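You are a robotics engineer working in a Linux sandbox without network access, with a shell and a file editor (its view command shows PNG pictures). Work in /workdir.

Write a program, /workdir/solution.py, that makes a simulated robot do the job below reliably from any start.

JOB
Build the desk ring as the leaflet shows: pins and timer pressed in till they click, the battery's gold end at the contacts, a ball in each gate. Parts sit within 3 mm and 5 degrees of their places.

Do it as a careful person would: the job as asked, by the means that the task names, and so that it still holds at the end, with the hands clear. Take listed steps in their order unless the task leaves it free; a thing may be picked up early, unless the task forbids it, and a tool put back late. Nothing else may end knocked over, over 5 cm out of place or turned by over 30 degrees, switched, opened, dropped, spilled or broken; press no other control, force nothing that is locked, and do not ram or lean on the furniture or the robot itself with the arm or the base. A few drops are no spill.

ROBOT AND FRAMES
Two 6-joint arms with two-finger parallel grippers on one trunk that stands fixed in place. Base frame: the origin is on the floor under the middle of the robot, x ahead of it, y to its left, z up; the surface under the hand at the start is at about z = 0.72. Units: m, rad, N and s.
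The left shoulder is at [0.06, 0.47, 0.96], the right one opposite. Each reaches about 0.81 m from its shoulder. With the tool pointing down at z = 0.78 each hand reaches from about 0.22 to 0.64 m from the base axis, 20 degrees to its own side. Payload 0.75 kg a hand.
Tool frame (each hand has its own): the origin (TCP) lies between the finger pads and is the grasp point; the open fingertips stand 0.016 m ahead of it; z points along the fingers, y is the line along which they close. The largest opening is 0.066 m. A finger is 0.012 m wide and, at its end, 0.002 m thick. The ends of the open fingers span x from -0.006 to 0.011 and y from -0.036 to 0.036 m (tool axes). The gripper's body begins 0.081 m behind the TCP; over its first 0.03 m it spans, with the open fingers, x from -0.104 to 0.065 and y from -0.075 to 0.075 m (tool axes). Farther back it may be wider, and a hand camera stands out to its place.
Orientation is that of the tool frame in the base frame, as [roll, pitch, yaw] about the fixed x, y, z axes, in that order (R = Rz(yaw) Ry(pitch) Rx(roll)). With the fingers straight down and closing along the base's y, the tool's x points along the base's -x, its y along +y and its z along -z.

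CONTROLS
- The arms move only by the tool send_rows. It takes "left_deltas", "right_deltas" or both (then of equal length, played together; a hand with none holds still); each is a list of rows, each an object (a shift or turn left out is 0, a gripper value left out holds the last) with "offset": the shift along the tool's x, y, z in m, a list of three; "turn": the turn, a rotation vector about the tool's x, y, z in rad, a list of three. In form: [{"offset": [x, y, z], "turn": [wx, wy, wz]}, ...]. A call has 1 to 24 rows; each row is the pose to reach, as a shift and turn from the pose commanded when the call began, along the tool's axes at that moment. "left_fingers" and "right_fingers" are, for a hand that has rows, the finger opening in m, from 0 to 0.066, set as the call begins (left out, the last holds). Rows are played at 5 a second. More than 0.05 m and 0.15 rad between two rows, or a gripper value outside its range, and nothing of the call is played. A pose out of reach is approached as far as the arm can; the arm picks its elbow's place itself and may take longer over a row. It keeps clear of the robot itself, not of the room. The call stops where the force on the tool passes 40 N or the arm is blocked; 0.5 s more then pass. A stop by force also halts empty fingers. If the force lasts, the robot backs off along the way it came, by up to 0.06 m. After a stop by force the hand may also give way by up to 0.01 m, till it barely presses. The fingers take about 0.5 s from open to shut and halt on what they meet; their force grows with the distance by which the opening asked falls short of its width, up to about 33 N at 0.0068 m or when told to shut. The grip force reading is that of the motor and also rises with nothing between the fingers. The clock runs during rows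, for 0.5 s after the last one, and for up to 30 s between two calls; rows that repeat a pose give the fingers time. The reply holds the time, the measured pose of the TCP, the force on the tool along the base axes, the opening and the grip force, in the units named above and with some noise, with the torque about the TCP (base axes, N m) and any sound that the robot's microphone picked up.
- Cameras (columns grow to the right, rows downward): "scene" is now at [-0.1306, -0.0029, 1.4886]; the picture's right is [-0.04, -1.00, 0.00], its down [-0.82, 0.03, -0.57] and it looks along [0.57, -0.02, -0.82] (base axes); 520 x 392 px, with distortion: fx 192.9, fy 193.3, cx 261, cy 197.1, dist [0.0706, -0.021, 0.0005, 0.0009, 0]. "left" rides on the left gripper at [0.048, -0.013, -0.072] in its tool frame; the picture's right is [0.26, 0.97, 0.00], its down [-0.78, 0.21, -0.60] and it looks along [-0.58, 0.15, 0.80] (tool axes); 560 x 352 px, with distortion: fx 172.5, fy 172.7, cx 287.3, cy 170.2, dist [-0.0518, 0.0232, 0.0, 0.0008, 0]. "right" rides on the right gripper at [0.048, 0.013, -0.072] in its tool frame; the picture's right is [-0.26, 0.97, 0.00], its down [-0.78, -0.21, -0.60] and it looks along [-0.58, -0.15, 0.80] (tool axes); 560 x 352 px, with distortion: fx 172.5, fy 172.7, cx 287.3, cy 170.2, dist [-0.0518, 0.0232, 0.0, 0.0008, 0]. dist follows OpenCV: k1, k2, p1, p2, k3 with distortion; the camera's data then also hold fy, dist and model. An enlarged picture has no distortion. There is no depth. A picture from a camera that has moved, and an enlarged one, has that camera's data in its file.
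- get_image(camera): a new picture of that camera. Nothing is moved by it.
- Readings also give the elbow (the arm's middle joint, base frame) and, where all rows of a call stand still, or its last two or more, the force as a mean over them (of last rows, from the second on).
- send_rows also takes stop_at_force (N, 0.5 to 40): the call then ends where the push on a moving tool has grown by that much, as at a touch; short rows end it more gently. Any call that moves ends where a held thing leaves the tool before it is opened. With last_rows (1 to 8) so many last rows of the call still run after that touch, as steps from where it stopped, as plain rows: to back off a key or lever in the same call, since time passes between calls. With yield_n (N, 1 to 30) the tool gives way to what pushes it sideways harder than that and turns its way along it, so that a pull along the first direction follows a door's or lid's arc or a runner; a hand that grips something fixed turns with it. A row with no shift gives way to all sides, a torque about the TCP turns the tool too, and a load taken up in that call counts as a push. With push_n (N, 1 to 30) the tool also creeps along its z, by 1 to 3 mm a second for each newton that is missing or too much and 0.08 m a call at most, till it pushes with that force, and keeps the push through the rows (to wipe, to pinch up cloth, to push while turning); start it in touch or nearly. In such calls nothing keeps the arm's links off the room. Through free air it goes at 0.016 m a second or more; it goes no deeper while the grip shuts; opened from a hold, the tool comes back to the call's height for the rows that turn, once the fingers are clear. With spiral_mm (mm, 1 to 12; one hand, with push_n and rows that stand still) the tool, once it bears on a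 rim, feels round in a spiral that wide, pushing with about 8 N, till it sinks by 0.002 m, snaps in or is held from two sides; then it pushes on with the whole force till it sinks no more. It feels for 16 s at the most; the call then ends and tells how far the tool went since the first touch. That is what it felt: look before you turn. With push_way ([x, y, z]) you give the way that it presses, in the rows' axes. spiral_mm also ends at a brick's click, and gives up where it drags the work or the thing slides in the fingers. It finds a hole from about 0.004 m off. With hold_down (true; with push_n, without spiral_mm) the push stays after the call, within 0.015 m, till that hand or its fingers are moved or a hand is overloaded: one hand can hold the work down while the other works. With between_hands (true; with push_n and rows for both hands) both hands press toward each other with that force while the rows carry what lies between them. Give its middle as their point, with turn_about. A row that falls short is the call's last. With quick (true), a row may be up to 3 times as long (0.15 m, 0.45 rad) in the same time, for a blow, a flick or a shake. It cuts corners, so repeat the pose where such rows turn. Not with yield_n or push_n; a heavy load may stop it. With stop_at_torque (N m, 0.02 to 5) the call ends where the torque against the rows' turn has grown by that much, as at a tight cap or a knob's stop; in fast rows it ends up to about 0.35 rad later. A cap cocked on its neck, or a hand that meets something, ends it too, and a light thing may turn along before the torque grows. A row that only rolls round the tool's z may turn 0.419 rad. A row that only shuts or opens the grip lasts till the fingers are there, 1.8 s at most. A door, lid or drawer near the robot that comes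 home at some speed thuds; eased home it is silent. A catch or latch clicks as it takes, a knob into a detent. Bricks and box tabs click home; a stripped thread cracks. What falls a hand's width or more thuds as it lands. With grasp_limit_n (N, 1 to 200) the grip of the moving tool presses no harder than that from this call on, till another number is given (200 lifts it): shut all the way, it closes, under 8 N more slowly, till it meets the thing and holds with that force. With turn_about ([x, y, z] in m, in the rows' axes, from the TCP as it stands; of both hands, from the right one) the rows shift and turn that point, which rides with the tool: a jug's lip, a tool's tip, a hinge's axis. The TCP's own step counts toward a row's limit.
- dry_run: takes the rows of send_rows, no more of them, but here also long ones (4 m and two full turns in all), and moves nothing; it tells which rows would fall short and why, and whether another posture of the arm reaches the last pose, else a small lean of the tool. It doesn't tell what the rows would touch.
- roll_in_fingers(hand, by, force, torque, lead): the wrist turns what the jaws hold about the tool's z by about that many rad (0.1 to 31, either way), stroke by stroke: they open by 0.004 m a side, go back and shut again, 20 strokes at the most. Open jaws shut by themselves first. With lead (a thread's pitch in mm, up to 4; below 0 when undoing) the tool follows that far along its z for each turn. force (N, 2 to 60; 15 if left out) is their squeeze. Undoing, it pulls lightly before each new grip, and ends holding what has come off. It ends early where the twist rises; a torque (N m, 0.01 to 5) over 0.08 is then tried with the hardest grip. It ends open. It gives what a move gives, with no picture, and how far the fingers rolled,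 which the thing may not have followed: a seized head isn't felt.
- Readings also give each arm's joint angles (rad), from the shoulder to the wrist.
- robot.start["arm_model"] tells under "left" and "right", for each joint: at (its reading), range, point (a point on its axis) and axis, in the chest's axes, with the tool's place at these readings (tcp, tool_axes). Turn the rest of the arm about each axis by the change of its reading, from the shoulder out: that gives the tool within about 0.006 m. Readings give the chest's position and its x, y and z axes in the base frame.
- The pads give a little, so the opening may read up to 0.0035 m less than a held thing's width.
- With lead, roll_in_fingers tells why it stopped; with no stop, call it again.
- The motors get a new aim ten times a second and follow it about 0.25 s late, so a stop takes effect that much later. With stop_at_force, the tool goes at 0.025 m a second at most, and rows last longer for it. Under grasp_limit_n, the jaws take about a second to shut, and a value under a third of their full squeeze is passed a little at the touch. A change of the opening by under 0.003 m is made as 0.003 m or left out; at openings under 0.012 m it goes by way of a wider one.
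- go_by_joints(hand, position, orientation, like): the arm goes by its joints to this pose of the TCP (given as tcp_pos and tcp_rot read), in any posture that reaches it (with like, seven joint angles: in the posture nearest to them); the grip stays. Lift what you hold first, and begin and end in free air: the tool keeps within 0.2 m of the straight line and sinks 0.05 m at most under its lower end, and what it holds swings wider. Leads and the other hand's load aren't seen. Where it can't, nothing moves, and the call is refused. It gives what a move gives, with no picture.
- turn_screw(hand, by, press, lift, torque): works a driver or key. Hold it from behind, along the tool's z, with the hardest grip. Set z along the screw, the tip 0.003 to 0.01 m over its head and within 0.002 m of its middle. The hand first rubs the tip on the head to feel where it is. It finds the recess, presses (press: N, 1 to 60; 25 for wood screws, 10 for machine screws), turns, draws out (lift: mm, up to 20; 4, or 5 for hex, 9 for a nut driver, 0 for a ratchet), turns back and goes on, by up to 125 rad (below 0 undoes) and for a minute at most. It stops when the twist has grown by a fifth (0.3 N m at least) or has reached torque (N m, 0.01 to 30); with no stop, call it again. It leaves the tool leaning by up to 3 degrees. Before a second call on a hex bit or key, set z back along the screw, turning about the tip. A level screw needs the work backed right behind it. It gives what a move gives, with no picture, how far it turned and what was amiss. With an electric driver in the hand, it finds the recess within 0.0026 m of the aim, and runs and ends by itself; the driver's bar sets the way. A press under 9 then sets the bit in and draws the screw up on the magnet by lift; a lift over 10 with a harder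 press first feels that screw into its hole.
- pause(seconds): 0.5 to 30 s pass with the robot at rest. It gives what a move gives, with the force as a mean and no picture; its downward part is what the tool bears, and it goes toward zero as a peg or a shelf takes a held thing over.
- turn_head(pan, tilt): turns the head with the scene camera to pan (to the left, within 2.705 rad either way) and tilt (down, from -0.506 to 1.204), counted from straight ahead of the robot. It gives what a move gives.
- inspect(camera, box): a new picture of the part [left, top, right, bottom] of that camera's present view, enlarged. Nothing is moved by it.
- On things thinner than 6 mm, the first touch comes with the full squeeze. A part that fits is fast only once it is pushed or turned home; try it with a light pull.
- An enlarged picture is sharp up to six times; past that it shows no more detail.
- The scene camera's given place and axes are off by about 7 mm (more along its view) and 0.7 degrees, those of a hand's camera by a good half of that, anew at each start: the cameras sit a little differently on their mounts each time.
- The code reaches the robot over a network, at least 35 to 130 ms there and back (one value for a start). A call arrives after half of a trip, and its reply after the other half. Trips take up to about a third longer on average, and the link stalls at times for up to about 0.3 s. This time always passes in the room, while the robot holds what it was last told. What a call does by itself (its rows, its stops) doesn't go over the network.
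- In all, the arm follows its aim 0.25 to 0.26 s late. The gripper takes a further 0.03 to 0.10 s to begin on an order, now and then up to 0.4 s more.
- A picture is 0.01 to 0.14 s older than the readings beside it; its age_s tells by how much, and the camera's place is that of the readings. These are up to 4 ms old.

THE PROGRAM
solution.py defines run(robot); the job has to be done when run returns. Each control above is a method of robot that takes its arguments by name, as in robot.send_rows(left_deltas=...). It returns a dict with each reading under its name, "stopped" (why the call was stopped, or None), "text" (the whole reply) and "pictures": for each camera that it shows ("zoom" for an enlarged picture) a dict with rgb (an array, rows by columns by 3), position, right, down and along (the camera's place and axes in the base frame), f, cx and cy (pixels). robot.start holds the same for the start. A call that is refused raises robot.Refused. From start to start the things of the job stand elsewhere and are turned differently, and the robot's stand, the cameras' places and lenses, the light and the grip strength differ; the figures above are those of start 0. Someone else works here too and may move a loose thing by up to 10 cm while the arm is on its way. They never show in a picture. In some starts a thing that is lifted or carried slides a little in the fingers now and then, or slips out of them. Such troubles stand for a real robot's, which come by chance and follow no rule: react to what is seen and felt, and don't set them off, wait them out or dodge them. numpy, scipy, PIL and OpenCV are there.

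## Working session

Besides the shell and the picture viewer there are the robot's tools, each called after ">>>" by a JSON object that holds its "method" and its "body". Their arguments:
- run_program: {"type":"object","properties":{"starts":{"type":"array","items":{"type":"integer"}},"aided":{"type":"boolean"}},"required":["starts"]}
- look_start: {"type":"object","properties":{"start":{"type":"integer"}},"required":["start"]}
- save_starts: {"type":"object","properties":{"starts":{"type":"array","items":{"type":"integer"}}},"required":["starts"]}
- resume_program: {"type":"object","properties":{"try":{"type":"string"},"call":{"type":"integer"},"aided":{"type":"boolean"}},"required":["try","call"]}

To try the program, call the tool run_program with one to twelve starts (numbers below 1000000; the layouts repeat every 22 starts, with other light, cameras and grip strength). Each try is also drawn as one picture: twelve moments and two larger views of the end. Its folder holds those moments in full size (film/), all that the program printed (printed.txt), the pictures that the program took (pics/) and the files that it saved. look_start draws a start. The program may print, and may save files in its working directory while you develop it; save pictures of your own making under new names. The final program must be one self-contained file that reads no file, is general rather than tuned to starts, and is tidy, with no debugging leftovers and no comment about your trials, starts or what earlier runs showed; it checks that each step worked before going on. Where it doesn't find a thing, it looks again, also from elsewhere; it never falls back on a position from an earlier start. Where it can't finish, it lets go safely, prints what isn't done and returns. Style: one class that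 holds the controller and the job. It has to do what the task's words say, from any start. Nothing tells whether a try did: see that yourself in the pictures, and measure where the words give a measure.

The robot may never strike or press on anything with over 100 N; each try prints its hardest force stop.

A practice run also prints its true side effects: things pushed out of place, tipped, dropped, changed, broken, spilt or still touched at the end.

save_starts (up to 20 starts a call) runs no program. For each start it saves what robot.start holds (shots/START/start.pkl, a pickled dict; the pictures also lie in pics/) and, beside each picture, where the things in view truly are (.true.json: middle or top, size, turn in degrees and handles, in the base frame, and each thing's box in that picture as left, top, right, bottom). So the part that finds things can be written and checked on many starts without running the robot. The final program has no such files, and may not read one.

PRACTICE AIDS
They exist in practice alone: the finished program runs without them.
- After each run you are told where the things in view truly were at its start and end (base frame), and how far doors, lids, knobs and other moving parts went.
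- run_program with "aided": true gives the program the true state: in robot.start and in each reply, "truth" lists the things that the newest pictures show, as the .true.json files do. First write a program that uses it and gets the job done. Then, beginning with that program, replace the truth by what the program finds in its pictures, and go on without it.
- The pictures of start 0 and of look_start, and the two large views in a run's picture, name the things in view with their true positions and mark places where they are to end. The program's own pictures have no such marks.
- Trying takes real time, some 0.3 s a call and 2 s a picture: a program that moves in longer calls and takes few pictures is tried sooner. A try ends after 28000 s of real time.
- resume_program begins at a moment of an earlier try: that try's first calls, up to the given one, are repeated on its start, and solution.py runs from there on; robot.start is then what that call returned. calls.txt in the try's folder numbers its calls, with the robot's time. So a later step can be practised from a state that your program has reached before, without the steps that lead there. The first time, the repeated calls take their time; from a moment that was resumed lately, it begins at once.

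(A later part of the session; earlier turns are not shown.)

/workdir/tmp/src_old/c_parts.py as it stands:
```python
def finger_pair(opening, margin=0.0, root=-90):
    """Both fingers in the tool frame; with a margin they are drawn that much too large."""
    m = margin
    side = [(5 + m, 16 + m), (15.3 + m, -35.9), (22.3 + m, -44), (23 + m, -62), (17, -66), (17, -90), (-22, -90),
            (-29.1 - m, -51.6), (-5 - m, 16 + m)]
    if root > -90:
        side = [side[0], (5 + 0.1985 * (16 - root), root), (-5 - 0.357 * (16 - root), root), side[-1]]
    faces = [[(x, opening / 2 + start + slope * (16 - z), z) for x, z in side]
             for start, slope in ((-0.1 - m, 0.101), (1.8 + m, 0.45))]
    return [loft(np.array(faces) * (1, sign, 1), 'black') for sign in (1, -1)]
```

```bash
cd /workdir; cat src/a_geom.py src/b_shape.py src/c_parts.py
```

```text
import itertools
from types import SimpleNamespace as Record

import cv2
import numpy as np
from scipy.optimize import least_squares
from scipy.spatial import ConvexHull
from scipy.spatial.transform import Rotation

MM = 1e-3
DEG = np.pi / 180
UP = np.array([0.0, 0.0, 1.0])


# ---------------------------------------------------------------- frames

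def turn(vector):
    return cv2.Rodrigues(np.asarray(vector, float))[0]


def turn_of(rotation):
    return Rotation.from_matrix(rotation[:3, :3]).as_rotvec()


def frame(rotation, place=(0, 0, 0)):
    pose = np.zeros(np.broadcast_shapes(np.shape(rotation)[:-2], np.shape(place)[:-1]) + (4, 4))
    pose[..., :3, :3], pose[..., :3, 3], pose[..., 3, 3] = rotation, place, 1
    return pose


def shift(*place):
    return frame(np.eye(3), place[0] if len(place) == 1 else place)


def about(axis, angle):
    """The pose (or poses) turned about the x, y or z axis."""
    pose = frame(np.eye(3), np.zeros(np.shape(angle) + (3,)))
    i, j = {'x': (1, 2), 'y': (2, 0), 'z': (0, 1)}[axis]
    pose[..., i, i] = pose[..., j, j] = np.cos(angle)
    pose[..., j, i], pose[..., i, j] = np.sin(angle), -np.sin(angle)
    return pose


def inverse(pose):
    back = np.swapaxes(pose[..., :3, :3], -1, -2)
    return frame(back, -(back @ pose[..., :3, 3:])[..., 0])


def apply(pose, points):
    return np.asarray(points) @ pose[:3, :3].T + pose[:3, 3]


def unit(v):
    return v / np.maximum(np.linalg.norm(v, axis=-1, keepdims=True), 1e-12)


def difference(pose, origin):
    """Shift and turn from origin to pose, along the axes that both are given in."""
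    return np.r_[pose[:3, 3] - origin[:3, 3], turn_of(pose[:3, :3] @ origin[:3, :3].T)]


def displaced(pose, step):
    return frame(turn(step[3:]) @ pose[:3, :3], pose[:3, 3] + step[:3])


def heading(pose):
    return np.arctan2(pose[1, 0], pose[0, 0])


def wrap(angle):
    return (angle + np.pi) % (2 * np.pi) - np.pi


def turn_between(a, b):
    axis = np.cross(a, b)
    return turn(unit(axis) * np.arctan2(np.linalg.norm(axis), a @ b))


# ---------------------------------------------------------------- shapes (drawn in mm)

def triangulate(points):
    """Triangles that fill a flat polygon, by clipping its ears."""
    normal = np.cross(points, np.roll(points, -1, 0)).sum(0)
    left, triangles = list(range(len(points))), []
    while len(left) > 3:
        for k in range(len(left)):
            ear = [left[k - 1], left[k], left[(k + 1) % len(left)]]
            a, b, c = points[ear]
            rest = points[[i for i in left if i not in ear]]
            sides = [np.cross(q - p, rest - p) @ normal for p, q in ((a, b), (b, c), (c, a))]
            if np.cross(b - a, c - b) @ normal > 0 and not (np.min(sides, 0) > 1e-9).any():
                break
        triangles.append(ear)
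        left.pop(k)
    return triangles + [left]


def loft(rings, colour, caps=True):
    """The solid that runs through a series of equally long point rings."""
    rings = np.asarray(rings, float)
    count, size = rings.shape[:2]
    faces = [[r * size + i, r * size + (i + 1) % size, (r + 1) * size + (i + 1) % size, (r + 1) * size + i]
             for r in range(count - 1) for i in range(size)]
    if caps:
        faces += [list(range(size))[::-1], list(range((count - 1) * size, count * size))]
    points = rings.reshape(-1, 3)
    volume = sum(np.cross(points[f], np.roll(points[f], -1, 0)).sum(0) @ points[f[0]] for f in faces)
    return points, [f[::-1] for f in faces] if caps and volume < 0 else faces, colour


def rectangle(x0, x1, y0, y1, z):
    return [(x0, y0, z), (x1, y0, z), (x1, y1, z), (x0, y1, z)]


def box(x0, x1, y0, y1, z0, z1, colour, bevel=0):
    rings = [rectangle(x0, x1, y0, y1, z0), rectangle(x0, x1, y0, y1, z1 - bevel)]
    if bevel:
        rings.append(rectangle(x0 + bevel, x1 - bevel, y0 + bevel, y1 - bevel, z1))
    return loft(rings, colour)


def circle(radius, z, x=0, y=0, count=24):
    a = np.arange(count) * 2 * np.pi / count
    radius = radius * (1 + 3.3 / count ** 2)
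    return np.c_[x + radius * np.cos(a), y + radius * np.sin(a), np.full(count, z)]


def lathe(profile, colour, count=24):
    return loft([circle(r, z, count=count) for r, z in profile], colour)


def decal(ring, colour):
    return np.asarray(ring, float), [list(range(len(ring)))], colour


def moved(solid, pose):
    return apply(pose, solid[0]), solid[1], solid[2]


def make_shape(solids, spacing=1.5):
    """A rigid thing as coloured triangles and as points along its edges, in metres."""
    corners, triangles, colours, edges, start = [], [], [], [], 0
    for points, faces, colour in solids:
        beside = {}
        for face in faces:
            ring = points[face]
            normal = unit(np.cross(ring - ring[0], np.roll(ring, -1, 0) - ring[0]).sum(0))
            fan = [[0, 1, 2], [0, 2, 3]] if len(face) == 4 else triangulate(ring)
            triangles += [[start + face[i] for i in t] for t in fan]
            colours += [colour] * len(fan)
            for a, b in zip(face, face[1:] + face[:1]):
                beside.setdefault((min(a, b), max(a, b)), []).append(normal)
        for (a, b), normals in beside.items():
            sharp = len(normals) == 1 or normals[0] @ normals[1] < np.cos(24 * DEG)
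            count = max(1, round(np.linalg.norm(points[a] - points[b]) / spacing))
            edges += [(start + a, start + b, (i + 0.5) / count, sharp, *normals[0], *normals[-1])
                      for i in range(count)]
        corners.append(points)
        start += len(points)
    corners, edges = np.vstack(corners) * MM, np.array(edges)
    a, b = corners[edges[:, :2].astype(int).T]
    middle = (corners.min(0) + corners.max(0)) / 2
    return Record(corners=corners, triangles=corners[triangles], colours=np.array(colours), edges=edges,
                  points=a + (b - a) * edges[:, 2:3], tangents=unit(b - a), sharp=edges[:, 3] > 0,
                  normals=(edges[:, 4:7], edges[:, 7:10]), middle=middle,
                  radius=np.linalg.norm(corners - middle, axis=1).max())


def cast(triangles, rays):
    """Where rays from the origin first meet the triangles: share of the ray, and which triangle."""
    a, b, c = triangles.transpose(1, 0, 2)
    volume = np.einsum('ij,ij->i', a, np.cross(b, c))
    front = np.flatnonzero(volume < -1e-15)
    if not len(front) or not len(rays):
        return np.full(len(rays), np.inf), np.zeros(len(rays), int)
    a, b, c, rays = a[front], b[front], c[front], rays.astype(np.float32)
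    u, v, w = (rays @ np.cross(p, q).T.astype(np.float32) for p, q in ((a, b), (b, c), (c, a)))
    inside = np.maximum(np.maximum(u, v), w) <= 0
    share = np.where(inside, volume[front].astype(np.float32) / np.minimum(u + v + w, -1e-20), np.inf)
    first = share.argmin(1)
    return share[np.arange(len(rays)), first], front[first]



def skin_of(shape, spacing):
    """Points all over a shape's surface, about this far apart."""
    points = []
    for a, b, c in shape.triangles:
        a, b, c = min(((a, b, c), (b, c, a), (c, a, b)), key=lambda t: np.linalg.norm(t[1] - t[2]))
        u, v = (np.linspace(0, 1, int(np.linalg.norm(side) / spacing) + 2) for side in (b - a, c - b))
        points.append((a + u[:, None, None] * (b - a + v[:, None] * (c - b))).reshape(-1, 3))
    points = np.vstack(points)
    return points[np.unique(np.round(points / (0.7 * spacing)) @ (1e8, 1e4, 1), return_index=True)[1]]


# ---------------------------------------------------------------- the kit

TABLE, BOARD_TOP, TRAY_TOP = 0.72, 0.732, 0.74
HALF_TURN = about('z', np.pi)


def finger_pair(opening, margin=0.0, root=-90):
    """Both fingers in the grip frame; with a margin they are drawn that much too large."""
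    m = margin
    side = [(5 + m, 16 + m), (15.3 + m, -35.9), (22.3 + m, -44), (23 + m, -62), (17, -66), (17, -90), (-22, -90),
            (-29.1 - m, -51.6), (-5 - m, 16 + m)]
    if root > -90:
        side = [side[0], (5 + 0.1985 * (16 - root), root), (-5 - 0.357 * (16 - root), root), side[-1]]
    faces = [[(x, opening / 2 + start + slope * (16 - z), z) for x, z in side]
             for start, slope in ((-0.1 - m, 0.101), (1.8 + m, 0.45))]
    return [loft(np.array(faces) * (1, sign, 1), 'black') for sign in (1, -1)]


def track_section():
    channel = [(9 * np.cos(a), 28.85 - 9 * np.sin(a)) for a in np.linspace(0, np.pi, 9)]
    return [(-18, 0), (18, 0), (18, 23.7), (11.9, 28.85), *channel, (-11.9, 28.85), (-18, 23.7)]


def tenons(colour):
    tenon = loft([[(26.8, -5 + b, z), (37 - b, -8.35 + 1.3 * b, z), (37 - b, 8.35 - 1.3 * b, z), (26.8, 5 - b, z)]
                  for z, b in ((0, 0), (8, 0), (10.8, 1.8))], colour)
    return [tenon, moved(tenon, HALF_TURN)]


def gate_solids():
    pad = box(-6.8, 6.8, 18, 20.9, 11.3, 22.2, 'black')
    body = loft([[(x, y, z) for y, z in track_section()] for x in (-26.8, 26.8)], 'orange')
    return [body, pad, moved(pad, HALF_TURN)] + tenons('orange')


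def coil_solids():
    level = shift(0, 0, 28.7) @ about('y', np.pi / 2)
    end = [moved(lathe([(17.8, 17.8), (17.8, 26.6)], 'black'), level), moved(decal(circle(8.7, 26.62), 'black'), level)]
    winding = moved(lathe([(16, -17.8), (16, 17.8)], 'copper'), level)
    return [box(-26.8, 26.8, -18, 18, 0, 13.4, 'black'), winding] + end + [moved(s, HALF_TURN) for s in end] + tenons('black')


def curve_solids(colour):
    body = loft([[((70 + y) * np.sin(a), (70 + y) * np.cos(a) - 70, z) for y, z in track_section()]
                 for a in np.linspace(-44.75, 44.75, 15) * DEG], colour)
    eye = [(10.7 * np.cos(a), 34 + 10.7 * np.sin(a)) for a in np.linspace(-0.57, np.pi + 0.57, 15)]
    lug = loft([[(x, y, z) for x, y in [(9, 17), *eye, (-9, 17)]] for z in (0, 7.4)], colour)
    return [body, lug, decal(circle(4.2, 7.42, 0, 34), colour)]


def timer_solids():
    blades = [box(-9, end, y - 0.4, y + 0.4, 0, 7.5, 'steel') for end, y in ((9.3, 8.85), (1.1, -9.2))]
    return [box(-22.8, 22.8, -17.8, 17.8, 7.5, 22.6, 'purple'), decal(rectangle(-18.2, 18.2, -4.1, 8.8, 22.65), 'black'),
            decal(rectangle(-19.5, 19.5, 11.9, 15.9, 22.65), 'white')] + blades


def battery_solids():
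    return [box(-23.8, 12.5, -12.7, 12.7, 0, 17.6, 'blue'), box(12.5, 23.8, -12.7, 12.7, 0, 17.6, 'gold')]


def pin_solids():
    return [lathe([(2.3, 0), (3.9, 3), (3.9, 17.3), (7.8, 17.3), (7.8, 32.7)], 'black')]


def ball_solids():
    return [lathe([(8.03 * np.sin(a), -8.03 * np.cos(a)) for a in np.linspace(0.1, np.pi - 0.1, 12)], 'steel')]


TRAY_PINS = [(x, 24.8) for x in (-89.6, -41.6, 6.4, 54.4)]
TRAY_BALLS = [(x, -27.6) for x in (-64.5, -17)]


def tray_solids():
    holes = [decal(circle(4.3, 20.02, x, y), 'black') for x, y in TRAY_PINS + TRAY_BALLS]
    return [box(-115, 115, -50, 50, 0, 20, 'yellow'), decal(rectangle(65, 85, -35, -15, 20.02), 'black')] + holes


def board_solids():
    solids = [box(-122, 122, -122, 122, -12, 0, 'wood')]
    for k, colour in enumerate(('black', 'orange') * 2):
        solids += [moved(solid, about('z', k * np.pi / 2))
                   for solid in (box(-11, 11, 91, 103, 0, 6, colour), decal(circle(4, 0.02, 100.5, 100.5), 'black'))]
    solids += [box(-18, 18, 14, 49.5, 0, 9.8, 'slate'), decal(rectangle(-15.1, 15.1, 45.8, 49.4, 9.85), 'white'),
               decal(rectangle(-10, 10, 39.1, 41.6, 9.85), 'black'), decal(rectangle(-9.8, 2.1, 21.1, 23.7, 9.85), 'black')]
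    walls = ((0, 0), (0, 7.7), (1.15, 7.7), (4, 6.4), (4, 0))
    solids += [loft([rectangle(-28.7 + i, 28.7 - i, -51.6 + i, -16.2 - i, z) for i, z in walls], 'black', caps=False)]
    return solids + [box(28.7, 37.8, y, y + 7.8, 0, 6.6, 'gold') for y in (-44.7, -30.9)]


def leaflet_solids():
    panels = [decal(rectangle(-93, -6, *span, 0.02), 'white') for span in ((-204, -102), (-102, 51), (51, 204))]
    return [moved(solid, about('y', 120 * DEG) @ about('x', np.pi)) for solid in [box(-297, 0, -210, 210, -4, 0, 'white')] + panels]


def resting_poses(shape, centre):
    """The ways in which a shape can lie on a level top, the one with the broadest footing first."""
    hull, footing = ConvexHull(shape.corners), {}
    for triangle, plane in zip(shape.corners[hull.simplices], hull.equations):
        sides = np.cross(np.roll(triangle, -1, 0) - triangle, centre - triangle) @ plane[:3]
        area, stable = footing.get(key := tuple(np.round(plane[:3], 2) + 0.0), (0, False))
        footing[key] = area + abs(sides.sum()), stable or sides.min() * sides.max() >= -1e-14
    rests = []
    for normal, (area, stable) in sorted(footing.items(), key=lambda item: -item[1][0]):
        if stable and area > 2e-4 and all(rest[2, :3] @ normal > -0.9 for rest in rests):
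            rests.append(frame(turn_between(unit(np.array(normal) + (0, 1e-9, 0)), -UP)))
    return rests


def grips_of(skin, pinches, reach, signs):
    """All grips round the pinches (point, closing axis, width, cost) in which only the pads meet the part."""
    poses, widths, costs = [], [], []
    for point, axis, width, cost in pinches:
        for y, angle in itertools.product(np.outer(signs, axis), np.arange(48) * np.pi / 24):
            z = turn(y * angle) @ unit(np.cross(y, np.cross(y, UP + 1e-9)))
            pose = frame(np.c_[np.cross(y, z), y, z], (np.array(point) - (16 - reach) * z) * MM)
            px, py, pz = apply(inverse(pose), skin).T / MM
            back, aside = 16 - pz, np.abs(py) - width / 2
            if not ((back > -1) & (px < 6.5 + 0.2 * back) & (px > -6.5 - 0.36 * back) & (aside > 0.9 + 0.1 * back)
                    & (aside < 8 + 0.45 * back) | (back > 70) & (np.abs(py) < 75) & (np.abs(px) < 40)).any():
                poses.append(pose), widths.append(width * MM), costs.append(cost)
    return Record(poses=np.array(poses), widths=np.array(widths), costs=np.array(costs))


def make_kind(name, colour, solids, seats=(), pinches=(), turns=(np.eye(4),), centre=None, rests=None, reach=3.5,
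              entry=0.0, release=0.0):
    """A kind of part. seats: its places on the board; turns: the turns that leave it looking the same."""
    shape = make_shape(solids, 1.5 if pinches else 2.5)
    centre = shape.middle if centre is None else np.array(centre) * MM
    rests = [np.eye(4)] + [r for r in resting_poses(shape, centre) if r[2, 2] < 0.99] if rests is None else rests
    skin, footing = skin_of(shape, 1.5 * MM), skin_of(shape, 3 * MM)
    footing = footing[footing[:, 2] > 17.2 * MM] if name == 'pin' else footing
    rests = [shift(np.r_[-apply(r, shape.middle)[:2], -apply(r, footing)[:, 2].min()]) @ r for r in rests]
    return Record(name=name, colour=colour, shape=shape, skin=skin, footing=footing,
                  rests=rests, centre=centre, seats=list(seats), turns=np.array(turns), entry=entry, release=release,
                  grips=grips_of(skin, pinches, reach, (1, -1) if len(turns) == 1 else (1,)) if pinches else None)


def make_kit():
    """The kinds of things: board, tray, leaflet, and the parts in the order of the leaflet's steps."""
    x, y = (1, 0, 0), (0, 1, 0)
    both_ways = np.eye(4), HALF_TURN
    sides = [about('z', k * np.pi / 2) @ shift(0, 0.097, 0) for k in range(4)]
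    corners = [about('z', (k - 0.5) * np.pi / 2) @ shift(0, 0.027 * np.sqrt(2) + 0.07, 0) for k in range(4)]
    round_coil = [((along, 0, 28.7), (0, np.cos(a), np.sin(a)), width, 0.4 + abs(along) / 25 + 2 * abs(a))
                  for along, width in ((0, 32), (-22, 35.6), (22, 35.6)) for a in np.arange(-2, 3) * 17 * DEG]
    along_curve = [((70 * np.sin(a), 70 * np.cos(a) - 70, 17.5), (np.sin(a), np.cos(a), 0), 36.3, 4 * a * a)
                   for a in np.arange(-4, 5) * 9 * DEG]
    ball_turns = [about('z', a * DEG) @ about('y', b * DEG) @ about('x', c * DEG)
                  for a in range(0, 360, 15) for b in range(-45, 31, 15) for c in (-15, 0, 15)]
    parts = [
        make_kind('coil block', 'copper', coil_solids(), sides[::2], turns=both_ways, centre=(0, 0, 22), entry=6 * MM,
                  pinches=round_coil + [((0, 0, 10), y, 36, 0), ((0, 0, 17.5), x, 53.5, 0.5)]),
        make_kind('gate block', 'orange', gate_solids(), sides[1::2], turns=both_ways, centre=(0, 0, 12), entry=6 * MM,
                  pinches=[((0, 0, 17.5), y, 41.8, 0), ((0, 0, 17), x, 53.6, 0.6),
                           ((-19, 0, 18), y, 36, 1.2), ((19, 0, 18), y, 36, 1.2)]),
        *[make_kind(f'{colour} curve', colour, curve_solids(colour), corners[k::2], along_curve, centre=(0, -5, 12),
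                    entry=11 * MM) for k, colour in enumerate(('grey', 'green'))],
        make_kind('pin', 'black', pin_solids(), [c @ shift(0, 0.034, -0.0099) for c in corners],
                  [((0, 0, 24.5), y, 15.6, 0), ((0, 0, 28.5), y, 15.6, 0.3), ((0, 0, 16.35), UP, 32.7, 2)],
                  about('z', np.arange(24) * np.pi / 12), (0, 0, 22), [np.eye(4), about('y', np.pi / 2), about('y', np.pi)],
                  reach=4, entry=17.3 * MM, release=8 * MM),
        make_kind('timer', 'purple', timer_solids(), [shift(0, 0.0316, 0.0023)], centre=(0, 0, 15), entry=7.5 * MM,
                  pinches=[((0, 0, 16), y, 36, 0), ((0, 0, 16), x, 46, 0.1)]),
        make_kind('battery', 'blue', battery_solids(), [shift(0, -0.0339, 0)], entry=7.7 * MM,
                  pinches=[((0, 0, z), axis, width, 0.1 * (z - 9)) for axis, width in ((y, 26), (x, 48)) for z in (9, 14.5)],
                  release=1.5 * MM),
        make_kind('ball', 'steel', ball_solids(), [s @ shift(0, 0, 0.0279) for s in sides[1::2]], [((0, 0, 0), y, 16, 0)],
                  ball_turns, rests=[np.eye(4)], reach=3, entry=4 * MM, release=2 * MM)]
    straight = parts[-1].grips.poses[:, 2, 2] < -0.999
    parts[-1].grips = Record(**{key: values[straight][:1] for key, values in vars(parts[-1].grips).items()})
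    handles = [((0, 31.8, 7.5), x, 36, 0.2), ((0, 31.8, 7.5), y, 35.5, 0.2), ((0, -33.9, 6.5), y, 35.4, 0)]
    board = make_kind('board', 'wood', board_solids(), pinches=handles, centre=(0, 0, 0), rests=[np.eye(4)], reach=2.5)
    tray = make_kind('tray', 'yellow', tray_solids(), rests=[np.eye(4)])
    return board, tray, make_kind('leaflet', 'white', leaflet_solids(), rests=[np.eye(4)]), parts
```

```bash
cd /workdir; cat src/d_view.py src/e_find.py
```

```text
# ---------------------------------------------------------------- pictures

def told_pose(picture):
    axes = np.array([picture['right'], picture['down'], picture['along']]).T
    return frame(Rotation.from_matrix(axes).as_matrix(), picture['position'])


def make_view(picture, pose, hiding=()):
    """A picture with its camera's pose, and the things (shape, pose) that may hide others in it."""
    rgb = picture['rgb']
    return Record(rgb=rgb, tone=cv2.GaussianBlur(rgb.astype(np.float32), (0, 0), 0.6), pose=pose,
                  size=np.array(rgb.shape[1::-1]), hiding=list(hiding), maps=None, colours=None,
                  focal=np.array([picture['f'], picture.get('fy', picture['f'])]),
                  centre=np.array([picture['cx'], picture['cy']]) - 0.5,
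                  lens=np.array(picture.get('dist', np.zeros(5)), float))


def pixels_of(view, points):
    local = apply(inverse(view.pose), points)
    flat = local[..., :2] / np.maximum(local[..., 2:], 1e-3)
    if view.lens.any():
        k1, k2, p1, p2, _ = view.lens
        x, y = flat[..., 0], flat[..., 1]
        r2 = np.minimum(x * x + y * y, 4.0)
        scale = 1 + k1 * r2 + k2 * r2 ** 2
        flat = np.stack([x * scale + 2 * p1 * x * y + p2 * (r2 + 2 * x * x),
                         y * scale + p1 * (r2 + 2 * y * y) + 2 * p2 * x * y], -1)
    return flat * view.focal + view.centre


def rays_of(view, pixels):
    flat = (np.asarray(pixels, float).reshape(-1, 1, 2) - view.centre) / view.focal
    flat = cv2.undistortPoints(flat, np.eye(3), view.lens)[:, 0]
    return np.c_[flat, np.ones(len(flat))] @ view.pose[:3, :3].T


def on_plane(view, pixels, height):
    rays = rays_of(view, pixels)
    return view.pose[:3, 3] + rays * (height - view.pose[2, 3]) / np.minimum(rays[:, 2:], -1e-3)


def in_picture(view, points, margin=3):
    pixels = pixels_of(view, points)
    ahead = (points - view.pose[:3, 3]) @ view.pose[:3, 2] > 0.01
    return ahead & ((pixels > margin) & (pixels < view.size - 1 - margin)).all(-1)


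def unhidden(view, points):
    """Which of these points none of the other things hides."""
    free = np.ones(len(points), bool)
    rays = points - view.pose[:3, 3]
    for shape, pose in view.hiding:
        middle = apply(pose, shape.middle) - view.pose[:3, 3]
        near = np.flatnonzero(free & (np.linalg.norm(np.cross(unit(rays), middle), axis=1) < shape.radius))
        if len(near):
            free[near] = cast(apply(pose, shape.triangles) - view.pose[:3, 3], rays[near])[0] > 0.997
    return free


def thinned(items, most):
    return items[np.linspace(0, len(items) - 1, min(len(items), most)).astype(int)]


def outline(view, shape, pose, most=450):
    """The edge points of a shape that can be seen: their numbers, and which lie on its contour."""
    eye = apply(inverse(pose), view.pose[:3, 3])
    rays = shape.points - eye
    facing = [np.einsum('ij,ij->i', unit(rays), n) for n in shape.normals]
    contour = (facing[0] < 0) != (facing[1] < 0)
    chosen = np.flatnonzero(contour | shape.sharp & (np.maximum(*facing) < -0.04))
    chosen = thinned(chosen[in_picture(view, apply(pose, shape.points[chosen]))], 2 * most)
    share = cast(shape.triangles - eye, rays[chosen])[0]
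    chosen = chosen[(1 - share) * np.linalg.norm(rays[chosen], axis=1) < 0.5 * MM]
    chosen = thinned(chosen[unhidden(view, apply(pose, shape.points[chosen]))], most)
    return chosen, contour[chosen]


def project_edges(view, shape, pose, chosen):
    """Where these edge points lie in the picture, and the way across each edge."""
    at = pixels_of(view, apply(pose, shape.points[chosen]))
    along = unit(pixels_of(view, apply(pose, shape.points[chosen] + 1e-4 * shape.tangents[chosen])) - at)
    return at, np.c_[-along[:, 1], along[:, 0]]


def match_edges(view, at, across, width):
    """The offset to the likeliest colour step beside each point, and how much it counts."""
    reach = int(2.5 * width + 2)
    offsets = np.arange(-reach - 2, reach + 2.1, 0.5)
    profile = 0
    for side in (-1.5, 0, 1.5):
        base = at + side * np.c_[across[:, 1], -across[:, 0]]
        grid = (base[:, None] + across[:, None] * offsets[:, None]).astype(np.float32)
        profile = profile + cv2.remap(view.tone, grid, None, cv2.INTER_LINEAR, borderMode=cv2.BORDER_REPLICATE) / 3
    step = np.linalg.norm(profile[:, 4:] - profile[:, :-4], axis=2)
    before, here, after = step[:, :-2], step[:, 1:-1], step[:, 2:]
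    peak = (here > before) & (here >= after)
    offsets = offsets[3:-3] + peak * 0.25 * (before - after) / np.minimum(before - 2 * here + after, -1e-6)
    strength = np.maximum(peak * here * 10 / np.sqrt(profile[:, 3:-3].mean(2) + 12) - 5, 0)
    strength = strength / (strength + 25)
    best = np.arange(len(at)), (strength * np.exp(-0.5 * (offsets / (1.3 * width)) ** 2)).argmax(1)
    return offsets[best], strength[best]


def fit(views, shape, pose, spread, widths=(6, 4, 2.5, 1.5, 1, 1), prior=None, axes=np.eye(3)):
    """Move a shape till its edges lie on those in the pictures.

    spread tells how far it may be off the prior pose, along and about the given axes. The result has the
    pose, the share of the visible edges that were met, and what the pictures tell of the pose."""
    centred = shift(shape.middle)
    prior = (pose if prior is None else prior) @ centred
    scale = np.kron(np.eye(2), axes) / np.asarray(spread, float)
    belief = scale @ scale.T
    result, seen = Record(pose=pose, quality=0.0, count=0, knowledge=belief), None
    for number, width in enumerate(widths):
        if number % 2 == 0:
            seen = [outline(view, shape, result.pose)[0] for view in views]
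        found = []
        for view, chosen in zip(views, seen):
            if len(chosen) >= 6:
                at, across = project_edges(view, shape, result.pose, chosen)
                offset, weight = match_edges(view, at, across, width)
                found.append((view, shape.points[chosen], at + across * offset[:, None], across, weight))
        for _ in range(2 if found else 0):
            pose = result.pose @ centred
            knowledge, pull, met = belief.copy(), belief @ difference(prior, pose), []
            for view, local, goal, across, weight in found:
                points = apply(result.pose, local)
                at = pixels_of(view, points + 1e-5 * np.eye(4, 3)[:, None])
                miss = np.einsum('ij,ij->i', goal - at[3], across)
                slope = np.einsum('kij,ij->ik', at[:3] - at[3], across) / 1e-5
                slope = np.c_[slope, np.cross(points - pose[:3, 3], slope)]
                trust = weight / (1 + (miss / (0.7 * width)) ** 2) ** 2 / (0.7 + 0.8 * width) ** 2
                knowledge += slope.T @ (slope * trust[:, None])
                pull += slope.T @ (trust * miss)
                met += list(np.minimum(weight * 2, 1) * np.exp(-0.5 * (miss / 0.9) ** 2))
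            result = Record(pose=displaced(pose, np.linalg.solve(knowledge, pull)) @ inverse(centred),
                            quality=np.mean(met), count=len(met), knowledge=knowledge)
    return result


def edge_maps(view):
    """For eight directions, how plain an edge across that direction is near each pixel."""
    if view.maps is None:
        dx, dy = (cv2.Sobel(view.tone, cv2.CV_32F, *order) / 4 for order in ((1, 0), (0, 1)))
        xx, xy, yy = ((a * b).sum(2) for a, b in ((dx, dx), (dx, dy), (dy, dy)))
        steps = [np.sqrt(np.abs(xx * c * c + 2 * xy * c * s + yy * s * s))
                 for c, s in ((float(np.cos(a)), float(np.sin(a))) for a in np.arange(8) * np.pi / 8)]
        view.maps = np.array([cv2.GaussianBlur(cv2.dilate(m / (m + 30), np.ones((3, 3))), (0, 0), 1.2) for m in steps])
        view.maps[:, [0, -1]] = view.maps[:, :, [0, -1]] = 0.2
    return view.maps


def surface(view, shape, pose):
    """Points spread over what a view shows of a shape, and the colour at each."""
    triangles = apply(pose, shape.triangles) - view.pose[:3, 3]
    at = pixels_of(view, apply(pose, shape.corners))
    rays = rays_of(view, at.min(0) + np.ptp(at, axis=0) * (np.indices((12, 12)).T + 0.5) / 12)
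    share, hit = cast(triangles, rays)
    met = np.isfinite(share)
    points = view.pose[:3, 3] + rays[met] * share[met, None]
    seen = unhidden(view, points)
    return points[seen], shape.colours[hit[met][seen]]


def sample(view, maps, layers, points):
    at = np.clip(pixels_of(view, points) + 0.5, 0, view.size - 1).astype(int)
    return maps[layers, at[..., 1], at[..., 0]].mean(-1) if len(layers) else 0.0


def colour_match(view, shape, pose, steps=np.zeros((1, 3))):
    points, colours = surface(view, shape, pose)
    return sample(view, view.colours, [list(COLOURS).index(c) for c in colours], points + steps[:, None])


def search(view, shape, poses, steps):
    """These poses, each moved by the step that best meets the picture's edges and colours; the best first."""
    scores = np.zeros((len(poses), len(steps)))
    for score, pose in zip(scores, poses):
        chosen = outline(view, shape, pose, 160)[0]
        across = project_edges(view, shape, pose, chosen)[1]
        ways = np.round(np.arctan2(across[:, 1], across[:, 0]) / np.pi * 8).astype(int) % 8
        score += sample(view, edge_maps(view), ways, apply(pose, shape.points[chosen]) + steps[:, None])
        if view.colours is not None:
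            score += 0.5 * colour_match(view, shape, pose, steps)
    return (shift(steps[scores.argmax(1)]) @ poses)[np.argsort(-scores.max(1))]


def lattice(*ranges, step):
    """All shifts on a grid within these distances along x, y and z."""
    return np.array(list(itertools.product(*(np.arange(-round(r / step), round(r / step) + 1) * step for r in ranges))))


def turned(pose, point, vector):
    """The pose turned about one of its own points."""
    centre = apply(pose, point)
    return shift(centre) @ frame(turn(vector)) @ shift(-centre) @ pose


def refind(view, shape, guess, spread, axes=np.eye(3)):
    """Fit a shape that may be off the guess by the spread (three shifts and three turns, along the axes)."""
    step = 2.5 * np.linalg.norm(apply(guess, shape.middle) - view.pose[:3, 3]) / view.focal[0]
    spread = np.array(spread, float)
    spins = lattice(*spread[3:], step=max(step / shape.radius, spread[3:].max() / 6, np.sort(spread[3:])[1] / 2))
    starts = search(view, shape, [turned(guess, shape.middle, axes @ spin) for spin in spins],
                    lattice(*spread[:3], step=step) @ axes.T)[:3]
    fits = [fit([view], shape, start, spread + 1e-4, (4, 3, 2, 1.5, 1, 1), guess, axes) for start in starts]
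    return max(fits, key=lambda found: found.quality)


# ---------------------------------------------------------------- finding things

COLOURS = {'table': (1, 1, 1), 'white': (1.1, 1.08, 1.08), 'steel': (0.95, 0.92, 0.9), 'slate': (0.54, 0.55, 0.58),
           'grey': (0.68, 0.72, 0.8), 'black': (0.25, 0.25, 0.25), 'wood': (1.18, 1, 0.84), 'green': (0.34, 0.66, 0.52),
           'orange': (0.84, 0.45, 0.24), 'copper': (0.83, 0.45, 0.24), 'yellow': (0.98, 0.81, 0.33),
           'gold': (0.86, 0.7, 0.31), 'blue': (0.31, 0.47, 0.82), 'purple': (0.54, 0.34, 0.6)}
SURVEY_SCALE = 0.9 * MM


def disc(radius):
    return cv2.getStructuringElement(cv2.MORPH_ELLIPSE, (2 * radius + 1,) * 2)


def blurred(image, size):
    """A quick blur over about this many metres of an overhead view."""
    shrink = max(1, int(size / SURVEY_SCALE / 3))
    small = cv2.resize(image.astype(np.float32), None, fx=1 / shrink, fy=1 / shrink, interpolation=cv2.INTER_AREA)
    return cv2.resize(cv2.GaussianBlur(small, (0, 0), size / SURVEY_SCALE / shrink), image.shape[1::-1])


def colour_maps(tone, shown):
    """How well each pixel goes with each colour, judged against the bare table near it."""
    def split(rgb):
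        level = rgb.mean(-1, keepdims=True)
        return (rgb - level) / (level + 0.12), np.log(level[..., 0] + 0.05)

    level = tone.mean(2) + 1
    tint = tone / level[..., None]
    plain = shown & (np.ptp(tint, axis=2) < 0.3) & (level > 0.6 * np.percentile(level[shown], 70))
    plain &= np.linalg.norm(tint - np.median(tint[plain], 0), axis=2) < 0.1
    white = (blurred(tone * plain[..., None], 0.04) + 0.02 * np.median(tone[plain], 0)) / (blurred(plain, 0.04) + 0.02)[..., None]
    hue, light = split(tone / white)
    likely = []
    for own_hue, own_light in zip(*split(np.array(list(COLOURS.values()), np.float32))):
        spread = 0.06 + 0.22 * np.linalg.norm(own_hue) + 0.04 * (own_light < -1)
        likely.append(np.exp(-0.5 * (((hue - own_hue) ** 2).sum(2) / spread ** 2 + (light - own_light) ** 2 / 0.2)))
    maps = likely * (shown / (np.max(likely, 0) + 0.1))
    around = cv2.medianBlur(level.clip(1, 255).astype(np.uint8), 13)
    glint = (level / around / 0.12 - 9.4).clip(0, 1) * (light > 0.15) * shown
    maps[list(COLOURS).index('steel')] = cv2.GaussianBlur(cv2.dilate(glint, disc(7)), (0, 0), 2)
    return maps


def overhead(views, low, high):
    """Pictures from one place joined into one that looks straight down on this part of the table."""
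    eye = views[0].pose[:3, 3]
    size = ((high - low)[::-1] / SURVEY_SCALE).astype(int)
    whole = Record(pose=frame(np.array([[0, -1, 0], [-1, 0, 0], [0, 0, -1.0]]), eye), size=size, lens=np.zeros(5),
                   focal=np.full(2, (eye[2] - TABLE) / SURVEY_SCALE), centre=(high - eye[:2])[::-1] / SURVEY_SCALE,
                   hiding=views[0].hiding, maps=None)
    grid = on_plane(whole, np.indices(size).T, TABLE).reshape(*size[::-1], 3)
    total, weights = np.zeros(grid.shape, np.float32), np.zeros(grid.shape[:2], np.float32)
    for view in views:
        at = pixels_of(view, grid).astype(np.float32)
        weight = np.minimum(at, view.size - 1 - at).min(-1).clip(0, 8).astype(np.float32)
        tile, both = cv2.remap(view.rgb, at, None, cv2.INTER_CUBIC), (weight > 1) & (weights > 1)
        gain = np.median(total[both].sum(1) / weights[both] / (tile[both].sum(1) + 0.1)) if both.sum() > 200 else 1
        total += (weight * float(gain))[..., None] * tile
        weights += weight
    whole.shown = weights > 0
    whole.tone = cv2.GaussianBlur(total / np.maximum(weights, 1e-6)[..., None], (0, 0), 0.6)
    whole.colours = colour_maps(whole.tone, whole.shown)
    return whole


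def near_edge(view, board):
    """How far ahead the table begins, in front of the board."""
    (left, top), (right, _) = pixels_of(view, board[:3, 3] + [(0, 0.35, 0), (0, -0.35, 0)]).astype(int)
    bare = view.colours[0, top:, left:right] > 0.3
    beyond = np.argmax(np.r_[bare.mean(1), 0] < 0.07)
    rows = beyond - np.argmax(bare[:beyond][::-1], 0)
    return on_plane(view, ((left + right) / 2, top + np.median(rows)), TABLE)[0, 0]


def cover(view, triangles, margin=2):
    """The pixels on which these triangles lie."""
    mask = np.zeros(view.size[::-1], np.uint8)
    for corners in np.round(pixels_of(view, triangles).clip(-9000, 9000)).astype(np.int32):
        cv2.fillConvexPoly(mask, corners, 1)
    return cv2.dilate(mask, disc(margin)) > 0


def likely_pixels(view, kind, free, count):
    """The pixels round which the picture has the most of a kind's colour and of edges."""
    size = 0.45 * kind.shape.radius
    colour = view.colours[list(COLOURS).index(kind.colour)]
    interest = blurred(colour * free, size) * blurred(edge_maps(view).mean(0) * free, size)
    for _ in range(count):
        pixel = cv2.minMaxLoc(interest)[3]
        yield pixel
        cv2.circle(interest, pixel, int(1.1 * kind.shape.radius / SURVEY_SCALE), 0, -1)


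def settled(view, kind, pose, heights):
    """A part moved along the line of sight till it rests on what is there."""
    sight = apply(pose, kind.centre) - view.pose[:3, 3]
    poses = shift(np.arange(-0.04, 0.04, 0.5 * MM)[:, None] * sight / -sight[2]) @ pose
    return poses[np.argmax(headroom(heights, poses, kind.footing) < 0.25 * MM)]


def guess_at(view, kind, pixel, rests, floor, rise=0.0005, lean=0.003):
    """The likeliest of the ways in which a thing can lie at a pixel, fitted to the picture."""
    radius, poses = kind.shape.radius, []
    for rest in rests:
        middle = apply(rest, kind.centre)
        place = shift(on_plane(view, pixel, floor + middle[2])[0])
        upright_round = len(kind.turns) > 2 and abs(rest[2, 2]) > 0.99
        count = 1 if upright_round else int(np.clip(radius / MM, 24, 120))
        poses += list(place @ about('z', np.arange(count) * 2 * np.pi / count) @ shift(-middle) @ rest)
    reach = min(0.6 * radius + 3 * MM, 0.045)
    starts = search(view, kind.shape, poses, lattice(reach, reach, 0, step=1.5 * MM + radius / 60))[:5]
    fits = [fit([view], kind.shape, start, [0.01, 0.01, rise, lean, lean, 0.2], (5, 4, 3, 2, 1.5, 1, 1)) for start in starts]
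    for found in fits:
        found.merit = merit(view, kind, found)
    return max(fits, key=lambda found: found.merit)


def merit(view, kind, found):
    return found.quality * min(found.count / 20, 1) + 0.5 * np.mean(colour_match(view, kind.shape, found.pose))


def find_fixture(view, kind, free, **freedom):
    guesses = (guess_at(view, kind, pixel, kind.rests, TABLE, **freedom) for pixel in likely_pixels(view, kind, free, 5))
    return next((found.pose for found in guesses if found.merit > 0.85), None)


def find_leaflet(view, kind, board):
    behind = shift(board[0, 3] + 0.22, board[1, 3], TABLE) @ about('z', np.arange(-10, 11) * DEG)
    start = search(view, kind.shape, behind, lattice(0.11, 0.15, 0, step=3 * MM))[0]
    return fit([view], kind.shape, start, [0.01, 0.01, 0.001, 0.003, 0.003, 0.1]).pose


def find_parts(view, kind, count, things, free, heights):
    """The poses of up to so many more parts of a kind, among things that are known."""
    view = Record(**{**vars(view), 'hiding': view.hiding + [(thing.kind.shape, thing.pose) for thing in things]})
    usual = 2 if kind.name == 'pin' else 1
    leaning = [frame(turn(way * 0.35)) @ kind.rests[0] for way in np.r_[np.eye(2, 3), -np.eye(2, 3)]]
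    pixels, pool, chosen = list(likely_pixels(view, kind, free, count + 2)), [], []
    firm = cv2.erode(heights, disc(4))
    for rests, lean in ((kind.rests[:usual], 0.003), (leaning, 0.2), (kind.rests[usual:], 0.003)):
        for pixel, floor in itertools.product(pixels if rests else (), (TABLE, BOARD_TOP, TRAY_TOP)):
            if abs(firm[cells(on_plane(view, pixel, floor + 0.008)[0])] - floor) < 6 * MM or lean > 0.1 and floor == TABLE:
                found = guess_at(view, kind, pixel, rests, floor, lean=lean)
                if lean > 0.1:
                    found.pose, found.merit = settled(view, kind, found.pose, firm), found.merit - 0.04
                if headroom(firm, found.pose[None], kind.footing)[0] > -4 * MM:
                    pool.append(found)
        chosen = []
        for found in sorted(pool, key=lambda found: -found.merit):
            found.sight = unit(apply(found.pose, kind.centre) - view.pose[:3, 3])
            apart = [np.linalg.norm(np.cross(found.sight, apply(c.pose, kind.centre) - view.pose[:3, 3])) for c in chosen]
            if len(chosen) < count and min(apart, default=1) > 0.6 * kind.shape.radius:
                chosen.append(found)
        if len(chosen) == count and chosen[-1].merit > 1.0:
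            break
    return [found for found in chosen if found.merit > 0.85]
```

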